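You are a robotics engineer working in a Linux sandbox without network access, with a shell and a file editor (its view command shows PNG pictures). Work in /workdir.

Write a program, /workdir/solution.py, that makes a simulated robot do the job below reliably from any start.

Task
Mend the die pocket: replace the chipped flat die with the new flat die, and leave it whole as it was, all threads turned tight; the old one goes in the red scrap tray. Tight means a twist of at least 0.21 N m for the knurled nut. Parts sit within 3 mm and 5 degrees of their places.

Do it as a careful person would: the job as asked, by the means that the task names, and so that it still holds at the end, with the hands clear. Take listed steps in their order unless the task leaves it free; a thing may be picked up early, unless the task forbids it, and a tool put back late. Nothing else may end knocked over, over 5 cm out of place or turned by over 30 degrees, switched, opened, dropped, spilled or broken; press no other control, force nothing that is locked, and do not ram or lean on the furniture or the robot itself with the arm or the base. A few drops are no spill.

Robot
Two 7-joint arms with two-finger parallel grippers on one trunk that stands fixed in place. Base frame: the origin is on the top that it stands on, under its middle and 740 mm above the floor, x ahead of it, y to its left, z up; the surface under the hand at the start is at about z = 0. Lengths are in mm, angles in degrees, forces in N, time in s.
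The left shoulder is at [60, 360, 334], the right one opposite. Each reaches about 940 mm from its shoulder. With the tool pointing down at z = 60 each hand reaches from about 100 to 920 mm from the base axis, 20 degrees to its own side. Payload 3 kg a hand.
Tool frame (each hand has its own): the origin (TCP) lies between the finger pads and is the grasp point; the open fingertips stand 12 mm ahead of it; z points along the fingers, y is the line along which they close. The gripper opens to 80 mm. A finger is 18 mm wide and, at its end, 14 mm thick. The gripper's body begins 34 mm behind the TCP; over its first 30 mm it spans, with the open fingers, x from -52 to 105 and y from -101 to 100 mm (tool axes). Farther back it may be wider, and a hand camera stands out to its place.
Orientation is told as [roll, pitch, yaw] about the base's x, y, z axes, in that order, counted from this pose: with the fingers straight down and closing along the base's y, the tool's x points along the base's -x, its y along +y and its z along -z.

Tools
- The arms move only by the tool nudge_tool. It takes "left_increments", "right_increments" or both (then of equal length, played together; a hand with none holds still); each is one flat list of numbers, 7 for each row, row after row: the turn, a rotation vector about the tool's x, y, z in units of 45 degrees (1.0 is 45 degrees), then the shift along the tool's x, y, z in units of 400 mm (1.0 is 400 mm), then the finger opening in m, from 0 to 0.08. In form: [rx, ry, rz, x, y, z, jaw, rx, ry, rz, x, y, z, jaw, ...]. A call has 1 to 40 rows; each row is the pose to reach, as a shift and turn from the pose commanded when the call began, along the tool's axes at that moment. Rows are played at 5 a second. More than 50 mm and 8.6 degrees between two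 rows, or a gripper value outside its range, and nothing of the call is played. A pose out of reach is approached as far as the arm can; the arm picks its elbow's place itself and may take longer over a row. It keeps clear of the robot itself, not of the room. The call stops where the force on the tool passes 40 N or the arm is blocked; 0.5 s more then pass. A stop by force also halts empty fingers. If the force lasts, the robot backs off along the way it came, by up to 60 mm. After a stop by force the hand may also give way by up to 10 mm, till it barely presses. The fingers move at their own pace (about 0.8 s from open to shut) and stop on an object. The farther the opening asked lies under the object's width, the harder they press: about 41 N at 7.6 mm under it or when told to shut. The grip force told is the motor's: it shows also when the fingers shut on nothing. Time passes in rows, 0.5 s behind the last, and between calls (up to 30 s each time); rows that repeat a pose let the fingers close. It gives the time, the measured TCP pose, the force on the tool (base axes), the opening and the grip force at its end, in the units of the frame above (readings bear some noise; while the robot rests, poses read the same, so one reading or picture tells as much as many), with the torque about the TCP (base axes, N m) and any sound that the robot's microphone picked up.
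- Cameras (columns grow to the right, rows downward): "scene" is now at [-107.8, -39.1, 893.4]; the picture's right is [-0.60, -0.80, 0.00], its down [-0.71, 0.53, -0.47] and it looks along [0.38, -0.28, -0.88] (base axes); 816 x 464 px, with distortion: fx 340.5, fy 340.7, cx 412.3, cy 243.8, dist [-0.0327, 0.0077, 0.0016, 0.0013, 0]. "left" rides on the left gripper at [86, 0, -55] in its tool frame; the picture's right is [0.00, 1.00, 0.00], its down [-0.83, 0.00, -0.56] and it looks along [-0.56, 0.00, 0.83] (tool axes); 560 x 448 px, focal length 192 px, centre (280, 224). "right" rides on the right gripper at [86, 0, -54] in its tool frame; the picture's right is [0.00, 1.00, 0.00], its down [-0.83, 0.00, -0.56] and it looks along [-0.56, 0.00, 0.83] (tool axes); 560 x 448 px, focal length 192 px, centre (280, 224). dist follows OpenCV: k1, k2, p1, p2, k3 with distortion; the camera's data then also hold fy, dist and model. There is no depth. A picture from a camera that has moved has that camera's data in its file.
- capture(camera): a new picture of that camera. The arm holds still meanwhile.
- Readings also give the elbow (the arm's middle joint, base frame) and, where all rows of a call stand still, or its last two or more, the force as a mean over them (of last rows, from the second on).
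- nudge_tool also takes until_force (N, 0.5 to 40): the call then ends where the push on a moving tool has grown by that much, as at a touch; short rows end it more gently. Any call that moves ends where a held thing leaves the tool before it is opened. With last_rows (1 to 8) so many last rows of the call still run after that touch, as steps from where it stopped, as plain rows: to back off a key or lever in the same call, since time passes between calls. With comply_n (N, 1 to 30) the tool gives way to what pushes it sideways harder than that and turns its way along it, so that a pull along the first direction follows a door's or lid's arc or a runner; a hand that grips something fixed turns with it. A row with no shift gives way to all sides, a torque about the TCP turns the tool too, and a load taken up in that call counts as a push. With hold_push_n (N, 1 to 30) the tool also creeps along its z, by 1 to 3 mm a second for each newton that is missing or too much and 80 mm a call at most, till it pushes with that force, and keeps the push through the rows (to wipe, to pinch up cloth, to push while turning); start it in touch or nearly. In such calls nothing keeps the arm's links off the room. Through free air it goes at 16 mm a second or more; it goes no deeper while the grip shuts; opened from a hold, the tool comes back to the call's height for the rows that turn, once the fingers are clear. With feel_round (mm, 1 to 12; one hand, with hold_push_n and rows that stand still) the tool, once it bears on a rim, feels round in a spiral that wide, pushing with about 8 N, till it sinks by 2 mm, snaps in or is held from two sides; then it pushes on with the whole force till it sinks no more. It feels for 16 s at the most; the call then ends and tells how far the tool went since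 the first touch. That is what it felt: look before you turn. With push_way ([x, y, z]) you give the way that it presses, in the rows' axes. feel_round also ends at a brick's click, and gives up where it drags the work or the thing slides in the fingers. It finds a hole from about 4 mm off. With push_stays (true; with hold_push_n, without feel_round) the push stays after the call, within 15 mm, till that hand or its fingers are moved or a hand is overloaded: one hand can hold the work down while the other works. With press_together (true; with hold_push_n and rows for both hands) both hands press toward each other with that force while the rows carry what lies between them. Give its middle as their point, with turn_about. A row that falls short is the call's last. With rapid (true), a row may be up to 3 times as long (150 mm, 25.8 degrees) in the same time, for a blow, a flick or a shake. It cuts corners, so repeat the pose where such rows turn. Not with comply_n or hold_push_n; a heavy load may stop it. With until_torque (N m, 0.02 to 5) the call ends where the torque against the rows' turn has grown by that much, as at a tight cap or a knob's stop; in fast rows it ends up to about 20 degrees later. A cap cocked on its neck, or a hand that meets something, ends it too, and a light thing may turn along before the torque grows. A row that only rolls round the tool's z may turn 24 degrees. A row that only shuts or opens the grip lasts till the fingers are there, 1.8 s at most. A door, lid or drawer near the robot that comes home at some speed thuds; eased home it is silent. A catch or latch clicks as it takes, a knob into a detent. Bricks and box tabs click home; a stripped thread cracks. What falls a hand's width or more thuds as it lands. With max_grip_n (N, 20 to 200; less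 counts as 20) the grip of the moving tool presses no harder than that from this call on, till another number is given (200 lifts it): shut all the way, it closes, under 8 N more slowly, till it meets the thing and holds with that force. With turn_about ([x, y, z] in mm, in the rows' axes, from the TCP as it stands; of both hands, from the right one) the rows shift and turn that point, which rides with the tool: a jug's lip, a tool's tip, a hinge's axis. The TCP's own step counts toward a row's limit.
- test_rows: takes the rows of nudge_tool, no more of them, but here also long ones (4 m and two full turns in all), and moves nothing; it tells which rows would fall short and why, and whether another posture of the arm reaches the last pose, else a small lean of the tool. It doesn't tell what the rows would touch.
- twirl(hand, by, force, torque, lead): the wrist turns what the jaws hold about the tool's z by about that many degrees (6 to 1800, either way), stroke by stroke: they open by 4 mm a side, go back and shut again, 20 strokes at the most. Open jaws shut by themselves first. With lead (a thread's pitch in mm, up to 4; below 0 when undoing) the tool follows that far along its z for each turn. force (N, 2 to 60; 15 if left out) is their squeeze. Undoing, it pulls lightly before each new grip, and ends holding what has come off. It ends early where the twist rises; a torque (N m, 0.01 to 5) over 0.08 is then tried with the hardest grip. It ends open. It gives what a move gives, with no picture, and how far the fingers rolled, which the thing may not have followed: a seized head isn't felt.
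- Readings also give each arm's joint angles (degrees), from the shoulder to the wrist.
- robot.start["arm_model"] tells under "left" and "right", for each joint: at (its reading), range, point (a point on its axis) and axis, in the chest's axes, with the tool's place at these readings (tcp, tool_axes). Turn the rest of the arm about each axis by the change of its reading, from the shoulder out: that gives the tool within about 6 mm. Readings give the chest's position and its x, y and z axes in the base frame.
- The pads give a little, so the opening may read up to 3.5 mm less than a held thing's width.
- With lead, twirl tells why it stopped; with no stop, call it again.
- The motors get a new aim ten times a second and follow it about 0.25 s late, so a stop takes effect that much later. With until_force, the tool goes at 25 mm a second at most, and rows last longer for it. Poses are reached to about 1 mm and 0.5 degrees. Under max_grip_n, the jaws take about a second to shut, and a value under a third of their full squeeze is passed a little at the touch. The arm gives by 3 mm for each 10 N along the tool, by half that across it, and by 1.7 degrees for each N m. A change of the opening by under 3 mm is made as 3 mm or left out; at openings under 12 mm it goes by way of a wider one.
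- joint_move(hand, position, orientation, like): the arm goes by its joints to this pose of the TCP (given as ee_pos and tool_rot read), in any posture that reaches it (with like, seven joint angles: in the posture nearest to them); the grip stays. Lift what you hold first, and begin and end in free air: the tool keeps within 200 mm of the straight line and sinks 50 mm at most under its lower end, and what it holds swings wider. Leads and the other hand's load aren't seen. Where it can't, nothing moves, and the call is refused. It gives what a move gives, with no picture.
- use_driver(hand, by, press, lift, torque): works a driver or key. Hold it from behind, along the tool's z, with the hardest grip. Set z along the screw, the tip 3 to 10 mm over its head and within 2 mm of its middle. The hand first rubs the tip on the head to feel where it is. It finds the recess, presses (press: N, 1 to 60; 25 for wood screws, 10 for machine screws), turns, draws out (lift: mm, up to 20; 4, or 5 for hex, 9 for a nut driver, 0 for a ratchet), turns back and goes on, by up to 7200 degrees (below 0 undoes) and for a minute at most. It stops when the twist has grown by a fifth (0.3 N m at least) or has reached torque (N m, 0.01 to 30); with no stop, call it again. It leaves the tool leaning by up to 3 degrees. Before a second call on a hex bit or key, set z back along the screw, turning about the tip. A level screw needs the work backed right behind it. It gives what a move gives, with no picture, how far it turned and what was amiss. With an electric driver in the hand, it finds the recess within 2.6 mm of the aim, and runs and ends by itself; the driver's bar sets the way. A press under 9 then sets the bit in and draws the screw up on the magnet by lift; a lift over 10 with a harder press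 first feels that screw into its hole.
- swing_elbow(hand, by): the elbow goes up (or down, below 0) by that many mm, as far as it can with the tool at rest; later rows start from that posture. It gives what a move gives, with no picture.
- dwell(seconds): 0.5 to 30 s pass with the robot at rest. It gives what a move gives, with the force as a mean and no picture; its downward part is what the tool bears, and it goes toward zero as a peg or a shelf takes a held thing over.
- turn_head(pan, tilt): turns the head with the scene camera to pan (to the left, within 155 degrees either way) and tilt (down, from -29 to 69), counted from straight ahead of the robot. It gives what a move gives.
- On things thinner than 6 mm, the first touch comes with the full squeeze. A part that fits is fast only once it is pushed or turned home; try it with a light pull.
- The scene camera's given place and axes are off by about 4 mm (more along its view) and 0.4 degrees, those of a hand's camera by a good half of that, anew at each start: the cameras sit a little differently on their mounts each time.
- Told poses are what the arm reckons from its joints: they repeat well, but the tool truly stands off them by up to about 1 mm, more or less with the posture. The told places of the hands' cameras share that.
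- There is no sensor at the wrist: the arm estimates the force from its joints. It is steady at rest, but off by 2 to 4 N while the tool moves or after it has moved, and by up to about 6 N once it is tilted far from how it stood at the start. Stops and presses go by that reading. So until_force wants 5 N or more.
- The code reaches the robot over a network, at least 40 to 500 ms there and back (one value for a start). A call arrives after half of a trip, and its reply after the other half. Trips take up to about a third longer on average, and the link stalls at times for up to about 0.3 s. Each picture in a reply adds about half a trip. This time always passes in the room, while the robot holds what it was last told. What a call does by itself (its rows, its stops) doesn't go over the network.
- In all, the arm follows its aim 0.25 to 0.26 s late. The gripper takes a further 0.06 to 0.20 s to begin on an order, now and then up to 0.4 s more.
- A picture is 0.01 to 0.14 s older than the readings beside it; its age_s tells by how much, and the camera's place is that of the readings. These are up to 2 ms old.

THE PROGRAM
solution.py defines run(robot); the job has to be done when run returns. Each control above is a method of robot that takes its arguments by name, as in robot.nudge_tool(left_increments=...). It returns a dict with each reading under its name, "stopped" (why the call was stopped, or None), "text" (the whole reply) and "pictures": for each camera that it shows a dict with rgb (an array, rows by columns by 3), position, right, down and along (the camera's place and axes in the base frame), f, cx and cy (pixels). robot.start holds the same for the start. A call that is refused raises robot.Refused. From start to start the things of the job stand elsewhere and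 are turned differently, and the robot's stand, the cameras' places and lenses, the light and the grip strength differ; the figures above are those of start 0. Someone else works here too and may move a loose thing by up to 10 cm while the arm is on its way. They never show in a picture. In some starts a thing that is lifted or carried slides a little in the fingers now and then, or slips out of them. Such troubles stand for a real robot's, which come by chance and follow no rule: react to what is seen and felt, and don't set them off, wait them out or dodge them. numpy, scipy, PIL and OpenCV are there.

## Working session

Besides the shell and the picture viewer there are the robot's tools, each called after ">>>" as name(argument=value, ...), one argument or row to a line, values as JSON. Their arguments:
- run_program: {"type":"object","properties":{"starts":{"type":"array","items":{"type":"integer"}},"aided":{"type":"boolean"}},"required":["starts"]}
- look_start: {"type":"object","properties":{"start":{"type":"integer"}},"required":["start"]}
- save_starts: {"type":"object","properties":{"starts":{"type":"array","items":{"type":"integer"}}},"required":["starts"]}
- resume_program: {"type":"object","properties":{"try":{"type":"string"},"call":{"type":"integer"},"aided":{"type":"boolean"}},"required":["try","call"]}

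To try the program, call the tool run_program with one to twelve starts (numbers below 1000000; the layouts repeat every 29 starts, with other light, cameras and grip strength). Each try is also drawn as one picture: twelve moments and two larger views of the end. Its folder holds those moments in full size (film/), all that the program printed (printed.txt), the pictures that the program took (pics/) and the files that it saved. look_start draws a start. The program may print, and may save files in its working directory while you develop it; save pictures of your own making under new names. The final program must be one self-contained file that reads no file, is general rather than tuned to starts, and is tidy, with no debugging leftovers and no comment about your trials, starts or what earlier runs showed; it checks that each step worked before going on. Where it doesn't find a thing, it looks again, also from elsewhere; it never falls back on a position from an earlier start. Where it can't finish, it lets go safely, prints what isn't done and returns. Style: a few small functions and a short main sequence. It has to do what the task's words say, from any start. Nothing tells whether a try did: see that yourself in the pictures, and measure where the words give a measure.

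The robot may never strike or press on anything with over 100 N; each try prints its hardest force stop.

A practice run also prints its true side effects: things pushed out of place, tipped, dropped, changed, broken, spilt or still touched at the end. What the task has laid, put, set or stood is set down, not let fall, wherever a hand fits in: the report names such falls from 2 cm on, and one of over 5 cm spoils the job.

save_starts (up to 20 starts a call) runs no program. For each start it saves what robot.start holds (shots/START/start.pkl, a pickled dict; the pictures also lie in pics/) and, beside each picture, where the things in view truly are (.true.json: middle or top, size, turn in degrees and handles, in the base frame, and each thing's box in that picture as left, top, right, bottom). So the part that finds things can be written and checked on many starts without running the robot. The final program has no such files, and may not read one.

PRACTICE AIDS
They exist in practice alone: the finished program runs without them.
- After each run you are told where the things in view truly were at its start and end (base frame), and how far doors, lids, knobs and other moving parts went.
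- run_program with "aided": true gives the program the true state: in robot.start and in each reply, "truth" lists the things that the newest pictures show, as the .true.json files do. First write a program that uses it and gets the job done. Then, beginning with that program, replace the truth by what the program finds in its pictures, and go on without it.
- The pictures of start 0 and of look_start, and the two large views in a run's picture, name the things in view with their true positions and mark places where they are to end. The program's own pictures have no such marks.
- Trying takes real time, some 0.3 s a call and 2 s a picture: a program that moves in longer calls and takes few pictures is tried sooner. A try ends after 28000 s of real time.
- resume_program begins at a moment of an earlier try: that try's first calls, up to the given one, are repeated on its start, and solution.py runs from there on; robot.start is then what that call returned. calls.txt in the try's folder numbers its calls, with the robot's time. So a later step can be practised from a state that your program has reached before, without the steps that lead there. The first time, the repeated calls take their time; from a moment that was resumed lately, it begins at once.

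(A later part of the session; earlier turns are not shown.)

>>> run_program(
  starts=[44,42,54,28,9,8,33,36,40,46,51,57],
  aided=true,
)

```text
start 44: the program ran to its end; ended at 1071 s after 568 calls; force stops 0; side effects: none; picture: runs/038_start44/film.png
truly, at the start (base frame, mm): die pocket middle [314.0, -75.0, 37.0], turned -115.0 degrees; flat die middle [166.0, -71.0, 17.0], turned -87.0 degrees; die clamp middle [344.0, -52.0, 56.0], turned -115.0 degrees; die clamp middle [316.0, -112.0, 56.0], turned -115.0 degrees; knurled nut middle [343.0, -51.0, 70.0], turned -115.0 degrees; knurled nut middle [315.0, -111.0, 70.0], turned -115.0 degrees; chipped flat die middle [309.0, -72.0, 33.0], turned -115.0 degrees; red scrap tray top [350.0, 180.0, 4.0], turned -90.0 degrees; leaflet middle [540.0, -154.0, 133.0], turned -85.0 degrees; scrap tray middle [350.0, 180.0, 15.0], turned -90.0 degrees; job card middle [610.0, 370.0, 0.0], turned -103.0 degrees
truly, at the end (base frame, mm): die pocket middle [313.0, -71.0, 37.0], turned -116.0 degrees; flat die middle [307.0, -68.0, 33.0], turned -117.0 degrees; die clamp middle [342.0, -49.0, 56.0], turned -115.0 degrees; die clamp middle [314.0, -108.0, 56.0], turned -115.0 degrees; knurled nut middle [342.0, -48.0, 70.0], turned 166.0 degrees; knurled nut middle [313.0, -108.0, 70.0], turned 168.0 degrees; chipped flat die middle [351.0, 181.0, 21.0], turned 90.0 degrees; red scrap tray top [350.0, 180.0, 4.0], turned -90.0 degrees
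[238] DROP chipped die (346.0 27.2 134.8 | -103.1 27.6 7.4)
[240] Trying again: the chipped die slipped out of the fingers.
[306] DROP new die (200.2 -75.0 134.7 | -94.8 8.7 -5.4)
[308] Trying again: the new die slipped out of the fingers.
[563] The die pocket is mended.
calls 568 views 92 tests 118 clock 1071 wall 598 cpu 35

start 42: the program ran to its end; ended at 1177 s after 723 calls; force stops 0; side effects: none; picture: runs/038_start42/film.png
truly, at the start (base frame, mm): die pocket middle [308.0, -77.0, 37.0], turned -54.0 degrees; flat die middle [116.0, -179.0, 17.0], turned -119.0 degrees; die clamp middle [303.0, -40.0, 56.0], turned -54.0 degrees; die clamp middle [341.0, -93.0, 56.0], turned -54.0 degrees; knurled nut middle [302.0, -40.0, 70.0], turned -54.0 degrees; knurled nut middle [341.0, -94.0, 70.0], turned -54.0 degrees; chipped flat die middle [303.0, -80.0, 33.0], turned -54.0 degrees; red scrap tray top [350.0, 130.0, 4.0], turned -90.0 degrees; leaflet middle [555.0, -189.0, 133.0], turned -78.0 degrees; job card middle [610.0, 320.0, 0.0], turned -103.0 degrees; scrap tray middle [350.0, 130.0, 15.0], turned -90.0 degrees
truly, at the end (base frame, mm): die pocket middle [307.0, -74.0, 37.0], turned -55.0 degrees; flat die middle [302.0, -78.0, 33.0], turned -54.0 degrees; die clamp middle [302.0, -38.0, 56.0], turned 125.0 degrees; die clamp middle [340.0, -91.0, 56.0], turned -55.0 degrees; knurled nut middle [301.0, -38.0, 70.0], turned -163.0 degrees; knurled nut middle [339.0, -91.0, 70.0], turned -149.0 degrees; chipped flat die middle [352.0, 130.0, 21.0], turned -91.0 degrees; red scrap tray top [350.0, 130.0, 4.0], turned -90.0 degrees
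[218] DROP clamp (236.3 5.9 134.8 | -148.5 2.2 -26.3)
[220] Trying again: the clamp slipped out of the fingers.
[287] DROP new die (270.6 -105.2 135.1 | -68.0 10.7 -9.6)
[289] Trying again: the new die slipped out of the fingers.
[415] DROP clamp (348.4 20.9 135.0 | -134.5 1.2 -0.3)
[417] Trying again: the clamp slipped out of the fingers.
[718] The die pocket is mended.
calls 723 views 113 tests 178 clock 1177 wall 665 cpu 46

start 54: the program ran to its end; ended at 1083 s after 700 calls; force stops 0; side effects: none; picture: runs/038_start54/film.png
truly, at the start (base frame, mm): die pocket middle [287.0, -99.0, 37.0], turned -61.0 degrees; flat die middle [364.0, -335.0, 17.0], turned 106.0 degrees; die clamp middle [286.0, -62.0, 56.0], turned -61.0 degrees; die clamp middle [318.0, -119.0, 56.0], turned -61.0 degrees; knurled nut middle [285.0, -62.0, 70.0], turned -61.0 degrees; knurled nut middle [317.0, -120.0, 70.0], turned -61.0 degrees; chipped flat die middle [282.0, -102.0, 33.0], turned -61.0 degrees; red scrap tray top [350.0, 130.0, 4.0], turned -90.0 degrees; leaflet middle [550.0, -44.0, 133.0], turned -94.0 degrees; scrap tray middle [350.0, 130.0, 15.0], turned -90.0 degrees; job card middle [610.0, 320.0, 0.0], turned -103.0 degrees
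truly, at the end (base frame, mm): die pocket middle [286.0, -96.0, 37.0], turned -61.0 degrees; flat die middle [281.0, -98.0, 33.0], turned -61.0 degrees; die clamp middle [286.0, -59.0, 56.0], turned -62.0 degrees; die clamp middle [317.0, -116.0, 56.0], turned 119.0 degrees; knurled nut middle [285.0, -59.0, 70.0], turned -152.0 degrees; knurled nut middle [316.0, -117.0, 70.0], turned -143.0 degrees; chipped flat die middle [352.0, 129.0, 21.0], turned -90.0 degrees; red scrap tray top [350.0, 130.0, 4.0], turned -90.0 degrees
[113] DROP nut (207.6 34.5 135.3 | -163.8 -12.0 7.0)
[115] Trying again: the nut slipped out of the fingers.
[246] Trying again: the clamp slipped out of the fingers.
[263] Trying again: the clamp slipped out of the fingers.
[362] DROP new die (336.5 -250.7 135.4 | 175.7 15.6 2.6)
[364] Trying again: the new die slipped out of the fingers.
[481] Trying again: the nut slipped out of the fingers.
[499] Trying again: the nut slipped out of the fingers.
[532] Trying again: the nut slipped out of the fingers.
[694] The die pocket is mended.
calls 700 views 119 tests 163 clock 1082 wall 643 cpu 63

start 28: the program ran to its end; ended at 1470 s after 1235 calls; force stops 0; side effects: dp scrap was pushed out of place; picture: runs/038_start28/film.png
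truly, at the start (base frame, mm): die pocket middle [181.0, -90.0, 37.0], turned -121.0 degrees; flat die middle [65.0, -240.0, 17.0], turned -20.0 degrees; die clamp middle [212.0, -70.0, 56.0], turned -121.0 degrees; die clamp middle [178.0, -127.0, 56.0], turned -121.0 degrees; knurled nut middle [211.0, -70.0, 70.0], turned -121.0 degrees; knurled nut middle [178.0, -127.0, 70.0], turned -121.0 degrees; chipped flat die middle [175.0, -87.0, 33.0], turned -121.0 degrees; red scrap tray top [300.0, 130.0, 4.0], turned -90.0 degrees; leaflet middle [543.0, -13.0, 133.0], turned -95.0 degrees; leaflet middle [841.0, -120.0, 133.0], turned 90.0 degrees; job card middle [820.0, -560.0, 0.0], turned 77.0 degrees; job card middle [560.0, 320.0, 0.0], turned -103.0 degrees; scrap tray middle [300.0, 130.0, 15.0], turned -90.0 degrees
truly, at the end (base frame, mm): die pocket middle [181.0, -89.0, 37.0], turned -120.0 degrees; flat die middle [65.0, -240.0, 17.0], turned -20.0 degrees; die clamp middle [342.0, -167.0, 6.0], turned -145.0 degrees; die clamp middle [306.0, -167.0, 6.0], turned -159.0 degrees; knurled nut middle [309.0, -240.0, 8.0], turned -179.0 degrees; knurled nut middle [400.0, 359.0, 8.0], turned -107.0 degrees; chipped flat die middle [291.0, -12.0, 14.0], turned -108.0 degrees; red scrap tray top [314.0, -36.0, 4.0], turned -108.0 degrees
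[205] Trying again: the clamp slipped out of the fingers.
[223] DROP clamp (248.7 -94.6 135.2 | -41.3 0.1 0.1)
[225] Trying again: the clamp slipped out of the fingers.
[261] DROP chipped die (285.6 74.8 134.8 | -96.9 -15.1 -1.7)
[263] Trying again: the chipped die slipped out of the fingers.
[995] Trying again: the chipped die is not between the fingers.
[1015] Trying again: the chipped die slipped out of the fingers.
[1043] Trying again: the fingers did not close on the chipped die.
[1058] Trying again: the fingers did not close on the chipped die.
[1073] Trying again: the fingers did not close on the chipped die.
[1103] Trying again: the chipped die is not between the fingers.
[1134] Trying again: the fingers did not close on the chipped die.
[1153] Trying again: the fingers did not close on the chipped die.
[1200] Trying again: the fingers did not close on the chipped die.
[1214] Trying again: the fingers did not close on the chipped die.
[1229] Trying again: the fingers did not close on the chipped die.
[1229] Stopped: it failed again and again. Not done: put the chipped die in the scrap tray; put the new die in its place; put the clamp in its place; put the clamp in its place; screw a nut on tight; screw a nut on tight; check the whole pocket.
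calls 1235 views 158 tests 643 clock 1470 wall 814 cpu 150

start 9: the program ran to its end; ended at 631 s after 466 calls; force stops 0; side effects: none; picture: runs/038_start9/film.png
truly, at the start (base frame, mm): die pocket middle [97.0, -150.0, 37.0], turned -72.0 degrees; flat die middle [409.0, -42.0, 17.0], turned -10.0 degrees; die clamp middle [103.0, -114.0, 56.0], turned -72.0 degrees; die clamp middle [123.0, -176.0, 56.0], turned -72.0 degrees; knurled nut middle [102.0, -114.0, 70.0], turned -72.0 degrees; knurled nut middle [122.0, -177.0, 70.0], turned -72.0 degrees; chipped flat die middle [91.0, -152.0, 33.0], turned -72.0 degrees; red scrap tray top [400.0, 180.0, 4.0], turned -90.0 degrees; leaflet middle [622.0, -110.0, 133.0], turned -94.0 degrees
truly, at the end (base frame, mm): die pocket middle [97.0, -150.0, 37.0], turned -73.0 degrees; flat die middle [29.0, -164.0, 10.0], turned -65.0 degrees; die clamp middle [191.0, 31.0, 6.0], turned -60.0 degrees; die clamp middle [383.0, -265.0, 6.0], turned -8.0 degrees; knurled nut middle [280.0, -60.0, 8.0], turned -89.0 degrees; knurled nut middle [309.0, -151.0, 8.0], turned 180.0 degrees; chipped flat die middle [402.0, 192.0, 21.0], turned -94.0 degrees; red scrap tray top [401.0, 192.0, 4.0], turned -94.0 degrees
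[14] Trying again: the hand does not get there.
[251] DROP clamp (364.1 -206.5 135.1 | -151.6 -3.5 19.9)
[253] Trying again: the clamp slipped out of the fingers.
[289] DROP chipped die (360.8 64.6 134.8 | -84.5 2.2 2.1)
[291] Trying again: the chipped die slipped out of the fingers.
[350] DROP new die (91.7 -151.7 135.0 | -72.4 4.9 -1.8)
[352] Trying again: the new die slipped out of the fingers.
[464] Stopped: the new die lies where no hand can take it. Not done: put the new die in its place; put the clamp in its place; put the clamp in its place; screw a nut on tight; screw a nut on tight; check the whole pocket.
calls 466 views 57 tests 183 clock 631 wall 375 cpu 25

start 8: the program ran to its end; ended at 1118 s after 651 calls; force stops 0; side effects: dp scrap was pushed out of place; picture: runs/038_start8/film.png
truly, at the start (base frame, mm): die pocket middle [237.0, -116.0, 37.0], turned -106.0 degrees; flat die middle [448.0, -421.0, 17.0], turned -17.0 degrees; die clamp middle [263.0, -89.0, 56.0], turned -106.0 degrees; die clamp middle [245.0, -152.0, 56.0], turned -106.0 degrees; knurled nut middle [262.0, -88.0, 70.0], turned -106.0 degrees; knurled nut middle [244.0, -152.0, 70.0], turned -106.0 degrees; chipped flat die middle [232.0, -114.0, 33.0], turned -106.0 degrees; red scrap tray top [400.0, 80.0, 4.0], turned -90.0 degrees; leaflet middle [643.0, -174.0, 133.0], turned -92.0 degrees; scrap tray middle [400.0, 80.0, 15.0], turned -90.0 degrees; job card middle [660.0, 270.0, 0.0], turned -103.0 degrees
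truly, at the end (base frame, mm): die pocket middle [237.0, -113.0, 37.0], turned -107.0 degrees; flat die middle [231.0, -111.0, 33.0], turned -107.0 degrees; die clamp middle [263.0, -86.0, 56.0], turned -107.0 degrees; die clamp middle [244.0, -150.0, 56.0], turned -107.0 degrees; knurled nut middle [262.0, -86.0, 70.0], turned 142.0 degrees; knurled nut middle [243.0, -149.0, 70.0], turned 133.0 degrees; chipped flat die middle [437.0, 241.0, 14.0], turned -112.0 degrees; red scrap tray top [435.0, 241.0, 4.0], turned -112.0 degrees
[106] DROP nut (384.8 -225.9 135.3 | -156.6 0.0 -0.0)
[108] Trying again: the nut slipped out of the fingers.
[254] DROP chipped die (385.0 49.7 135.0 | -88.8 -12.1 -30.4)
[256] Trying again: the chipped die slipped out of the fingers.
[322] Trying again: the new die slipped out of the fingers.
[412] Trying again: the clamp slipped out of the fingers.
[646] The die pocket is mended.
calls 651 views 105 tests 151 clock 1118 wall 617 cpu 48

start 33: the program ran to its end; ended at 997 s after 665 calls; force stops 0; side effects: none; picture: runs/038_start33/film.png
truly, at the start (base frame, mm): die pocket middle [167.0, -51.0, 37.0], turned -137.0 degrees; flat die middle [159.0, -226.0, 17.0], turned -85.0 degrees; die clamp middle [202.0, -40.0, 56.0], turned -137.0 degrees; die clamp middle [154.0, -86.0, 56.0], turned -137.0 degrees; knurled nut middle [202.0, -40.0, 70.0], turned -137.0 degrees; knurled nut middle [154.0, -85.0, 70.0], turned -137.0 degrees; chipped flat die middle [162.0, -46.0, 33.0], turned -137.0 degrees; red scrap tray top [350.0, 180.0, 4.0], turned -90.0 degrees; job card middle [610.0, 370.0, 0.0], turned -103.0 degrees; leaflet middle [533.0, -59.0, 133.0], turned -86.0 degrees; scrap tray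 middle [350.0, 180.0, 15.0], turned -90.0 degrees; leaflet middle [891.0, -70.0, 133.0], turned 90.0 degrees
truly, at the end (base frame, mm): die pocket middle [168.0, -49.0, 37.0], turned -138.0 degrees; flat die middle [164.0, -44.0, 33.0], turned -138.0 degrees; die clamp middle [204.0, -40.0, 56.0], turned -138.0 degrees; die clamp middle [155.0, -84.0, 56.0], turned 42.0 degrees; knurled nut middle [204.0, -39.0, 70.0], turned 151.0 degrees; knurled nut middle [154.0, -83.0, 70.0], turned 126.0 degrees; chipped flat die middle [352.0, 180.0, 21.0], turned -90.0 degrees; red scrap tray top [350.0, 180.0, 4.0], turned -90.0 degrees
[160] Trying again: the nut slipped out of the fingers.
[219] DROP clamp (283.4 -2.4 189.9 | 167.0 9.0 -17.1)
[221] Trying again: the clamp slipped out of the fingers.
[299] DROP new die (165.2 -153.5 135.1 | -104.5 -9.4 0.1)
[301] Trying again: the new die slipped out of the fingers.
[360] DROP clamp (280.5 -78.5 134.9 | -56.3 -0.0 0.2)
[362] Trying again: the clamp slipped out of the fingers.
[500] Trying again: the nut slipped out of the fingers.
[660] The die pocket is mended.
calls 665 views 112 tests 163 clock 997 wall 575 cpu 39

start 36: the program ran to its end; ended at 671 s after 374 calls; force stops 0; side effects: none; picture: runs/038_start36/film.png
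truly, at the start (base frame, mm): die pocket middle [266.0, -118.0, 37.0], turned -128.0 degrees; flat die middle [66.0, -168.0, 17.0], turned 118.0 degrees; die clamp middle [300.0, -103.0, 56.0], turned -128.0 degrees; die clamp middle [260.0, -155.0, 56.0], turned -128.0 degrees; knurled nut middle [299.0, -102.0, 70.0], turned -128.0 degrees; knurled nut middle [259.0, -154.0, 70.0], turned -128.0 degrees; chipped flat die middle [262.0, -115.0, 33.0], turned -128.0 degrees; red scrap tray top [300.0, 130.0, 4.0], turned -90.0 degrees; leaflet middle [552.0, -33.0, 133.0], turned -89.0 degrees; scrap tray middle [300.0, 130.0, 15.0], turned -90.0 degrees; job card middle [560.0, 320.0, 0.0], turned -103.0 degrees; leaflet middle [841.0, -120.0, 133.0], turned 90.0 degrees
truly, at the end (base frame, mm): die pocket middle [267.0, -117.0, 37.0], turned -127.0 degrees; flat die middle [66.0, -168.0, 17.0], turned 118.0 degrees; die clamp middle [160.0, 59.0, 6.0], turned -150.0 degrees; die clamp middle [506.0, 352.0, 7.0], turned -138.0 degrees; knurled nut middle [311.0, -300.0, 8.0], turned 173.0 degrees; knurled nut middle [401.0, 330.0, 8.0], turned -129.0 degrees; chipped flat die middle [262.0, -113.0, 33.0], turned -127.0 degrees; red scrap tray top [300.0, 130.0, 4.0], turned -90.0 degrees
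[213] DROP clamp (479.0 363.1 250.0 | -3.9 0.0 0.0)
[215] Trying again: the clamp slipped out of the fingers.
[369] Stopped: the clamp is nowhere to be seen. Not done: lay a clamp aside; put the chipped die in the scrap tray; put the new die in its place; put the clamp in its place; put the clamp in its place; screw a nut on tight; screw a nut on tight; check the whole pocket.
calls 374 views 63 tests 117 clock 671 wall 454 cpu 82

start 40: the program ran to its end; ended at 561 s after 377 calls; force stops 0; side effects: none; picture: runs/038_start40/film.png
truly, at the start (base frame, mm): die pocket middle [302.0, -134.0, 37.0], turned -75.0 degrees; flat die middle [146.0, -248.0, 17.0], turned -171.0 degrees; die clamp middle [310.0, -97.0, 56.0], turned -75.0 degrees; die clamp middle [326.0, -161.0, 56.0], turned -75.0 degrees; knurled nut middle [309.0, -98.0, 70.0], turned -75.0 degrees; knurled nut middle [326.0, -161.0, 70.0], turned -75.0 degrees; chipped flat die middle [296.0, -135.0, 33.0], turned -75.0 degrees; red scrap tray top [400.0, 180.0, 4.0], turned -90.0 degrees; leaflet middle [600.0, -98.0, 133.0], turned -92.0 degrees; job card middle [920.0, -510.0, 0.0], turned 77.0 degrees; scrap tray middle [400.0, 180.0, 15.0], turned -90.0 degrees; leaflet middle [941.0, -70.0, 133.0], turned 90.0 degrees
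truly, at the end (base frame, mm): die pocket middle [302.0, -133.0, 37.0], turned -75.0 degrees; flat die middle [146.0, -248.0, 17.0], turned -171.0 degrees; die clamp middle [310.0, -96.0, 56.0], turned -76.0 degrees; die clamp middle [328.0, -161.0, 56.0], turned -74.0 degrees; knurled nut middle [250.0, 60.0, 8.0], turned -133.0 degrees; knurled nut middle [26.0, -54.0, 14.0], turned -45.0 degrees; chipped flat die middle [296.0, -135.0, 33.0], turned -75.0 degrees; red scrap tray top [400.0, 180.0, 4.0], turned -90.0 degrees
[176] DROP nut (286.8 -126.1 136.5 | 158.5 23.3 5.2)
[178] Trying again: the nut slipped out of the fingers.
[368] Stopped: the nut is nowhere to be seen. Not done: lay a nut aside; lay a clamp aside; lay a clamp aside; put the chipped die in the scrap tray; put the new die in its place; put the clamp in its place; put the clamp in its place; screw a nut on tight; screw a nut on tight; check the whole pocket.
calls 377 views 61 tests 143 clock 561 wall 430 cpu 91

start 46: the program ran to its end; ended at 1321 s after 782 calls; force stops 0; side effects: none; picture: runs/038_start46/film.png
truly, at the start (base frame, mm): die pocket middle [466.0, -286.0, 37.0], turned -82.0 degrees; flat die middle [237.0, -194.0, 17.0], turned 2.0 degrees; die clamp middle [478.0, -251.0, 56.0], turned -82.0 degrees; die clamp middle [487.0, -316.0, 56.0], turned -82.0 degrees; knurled nut middle [477.0, -251.0, 70.0], turned -82.0 degrees; knurled nut middle [486.0, -316.0, 70.0], turned -82.0 degrees; chipped flat die middle [460.0, -287.0, 33.0], turned -82.0 degrees; red scrap tray top [278.0, -46.0, 4.0], turned -138.0 degrees; leaflet middle [647.0, -124.0, 133.0], turned -91.0 degrees; scrap tray middle [278.0, -46.0, 15.0], turned -138.0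 degrees; job card middle [660.0, 270.0, 0.0], turned -103.0 degrees
truly, at the end (base frame, mm): die pocket middle [464.0, -286.0, 37.0], turned -84.0 degrees; flat die middle [457.0, -287.0, 33.0], turned -84.0 degrees; die clamp middle [477.0, -252.0, 56.0], turned -84.0 degrees; die clamp middle [485.0, -317.0, 56.0], turned -83.0 degrees; knurled nut middle [476.0, -252.0, 70.0], turned 136.0 degrees; knurled nut middle [483.0, -317.0, 70.0], turned -128.0 degrees; chipped flat die middle [278.0, -46.0, 21.0], turned -138.0 degrees; red scrap tray top [278.0, -46.0, 4.0], turned -138.0 degrees
[173] DROP nut (455.1 -211.8 135.2 | 109.5 21.5 37.5)
[175] Trying again: the nut slipped out of the fingers.
[301] DROP new die (386.9 -231.9 135.0 | -47.7 13.2 20.6)
[303] Trying again: the new die slipped out of the fingers.
[417] Trying again: the hand does not get there.
[535] DROP nut (451.2 -63.3 136.1 | 31.5 0.5 0.2)
[537] Trying again: the nut slipped out of the fingers.
[644] Trying again: the nut slipped out of the fingers.
[778] The die pocket is mended.
calls 782 views 129 tests 189 clock 1321 wall 735 cpu 55

start 51: the program ran to its end; ended at 1305 s after 772 calls; force stops 0; side effects: none; picture: runs/038_start51/film.png
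truly, at the start (base frame, mm): die pocket middle [215.0, -186.0, 37.0], turned -95.0 degrees; flat die middle [324.0, -475.0, 17.0], turned -77.0 degrees; die clamp middle [234.0, -154.0, 56.0], turned -95.0 degrees; die clamp middle [229.0, -220.0, 56.0], turned -95.0 degrees; knurled nut middle [233.0, -154.0, 70.0], turned -95.0 degrees; knurled nut middle [228.0, -220.0, 70.0], turned -95.0 degrees; chipped flat die middle [209.0, -185.0, 33.0], turned -95.0 degrees; red scrap tray top [400.0, 80.0, 4.0], turned -90.0 degrees; leaflet middle [571.0, -137.0, 133.0], turned -91.0 degrees; scrap tray middle [400.0, 80.0, 15.0], turned -90.0 degrees; leaflet middle [941.0, -170.0, 133.0], turned 90.0 degrees
truly, at the end (base frame, mm): die pocket middle [215.0, -185.0, 37.0], turned -96.0 degrees; flat die middle [209.0, -184.0, 33.0], turned -96.0 degrees; die clamp middle [236.0, -154.0, 56.0], turned -96.0 degrees; die clamp middle [229.0, -219.0, 56.0], turned 84.0 degrees; knurled nut middle [235.0, -153.0, 70.0], turned 170.0 degrees; knurled nut middle [228.0, -219.0, 70.0], turned -158.0 degrees; chipped flat die middle [401.0, 78.0, 14.0], turned -115.0 degrees; red scrap tray top [400.0, 80.0, 4.0], turned -90.0 degrees
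[236] DROP clamp (253.1 -238.8 135.1 | -155.4 7.4 18.7)
[238] Trying again: the clamp slipped out of the fingers.
[274] DROP chipped die (266.5 -138.5 134.8 | -92.4 0.3 -0.3)
[276] Trying again: the chipped die slipped out of the fingers.
[354] DROP new die (400.8 -333.3 134.4 | -31.3 -2.1 30.0)
[356] Trying again: the new die slipped out of the fingers.
[538] Trying again: stopped in row 2 (left hand): the arm was blocked (arm near the robot's body); the commanded pose is now the measured one.
[766] The die pocket is mended.
calls 772 views 121 tests 218 clock 1305 wall 750 cpu 71

start 57: the program ran to its end; ended at 1584 s after 1505 calls; force stops 1, the hardest at 40 N; side effects: none; picture: runs/038_start57/film.png
truly, at the start (base frame, mm): die pocket middle [181.0, -90.0, 37.0], turned -121.0 degrees; flat die middle [65.0, -240.0, 17.0], turned -20.0 degrees; die clamp middle [212.0, -70.0, 56.0], turned -121.0 degrees; die clamp middle [178.0, -127.0, 56.0], turned -121.0 degrees; knurled nut middle [211.0, -70.0, 70.0], turned -121.0 degrees; knurled nut middle [178.0, -127.0, 70.0], turned -121.0 degrees; chipped flat die middle [175.0, -87.0, 33.0], turned -121.0 degrees; red scrap tray top [300.0, 130.0, 4.0], turned -90.0 degrees; leaflet middle [543.0, -13.0, 133.0], turned -95.0 degrees; leaflet middle [841.0, -120.0, 133.0], turned 90.0 degrees; job card middle [820.0, -560.0, 0.0], turned 77.0 degrees; job card middle [560.0, 320.0, 0.0], turned -103.0 degrees; scrap tray middle [300.0, 130.0, 15.0], turned -90.0 degrees
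truly, at the end (base frame, mm): die pocket middle [181.0, -89.0, 37.0], turned -122.0 degrees; flat die middle [175.0, -86.0, 33.0], turned -121.0 degrees; die clamp middle [212.0, -70.0, 56.0], turned -122.0 degrees; die clamp middle [178.0, -126.0, 56.0], turned -122.0 degrees; knurled nut middle [212.0, -69.0, 70.0], turned 148.0 degrees; knurled nut middle [177.0, -125.0, 70.0], turned 149.0 degrees; chipped flat die middle [302.0, 130.0, 14.0], turned -91.0 degrees; red scrap tray top [300.0, 130.0, 4.0], turned -90.0 degrees
[247] DROP nut (409.9 295.6 125.0 | -100.5 -0.0 0.0)
[249] Trying again: the nut slipped out of the fingers.
[332] DROP chipped die (224.2 -37.0 134.8 | -111.5 0.1 -0.2)
[334] Trying again: the chipped die slipped out of the fingers.
[535] Trying again: stopped in row 18 (left hand): the arm was blocked (hand on something outside); the commanded pose is now the measured one.
[655] Trying again: stopped in row 9 (left hand): the arm was blocked (hand on something outside); the commanded pose is now the measured one.
[757] Trying again: stopped in row 11 (left hand): the arm was blocked (hand on something outside); the commanded pose is now the measured one.
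[766] Trying again: stopped in row 2 (left hand): the arm was blocked; the commanded pose is now the measured one.
[879] Trying again: the hand does not get there.
[1352] Trying again: stopped in row 3 (left hand): the force on the tool passed its limit at 40 N (the readings are from after the stop); the commanded pose is now the measured one.
[1392] DROP nut (314.5 26.2 135.0 | -131.9 -6.5 9.1)
[1394] Trying again: the nut slipped out of the fingers.
[1500] The die pocket is mended.
calls 1505 views 143 tests 855 clock 1584 wall 1060 cpu 129
```

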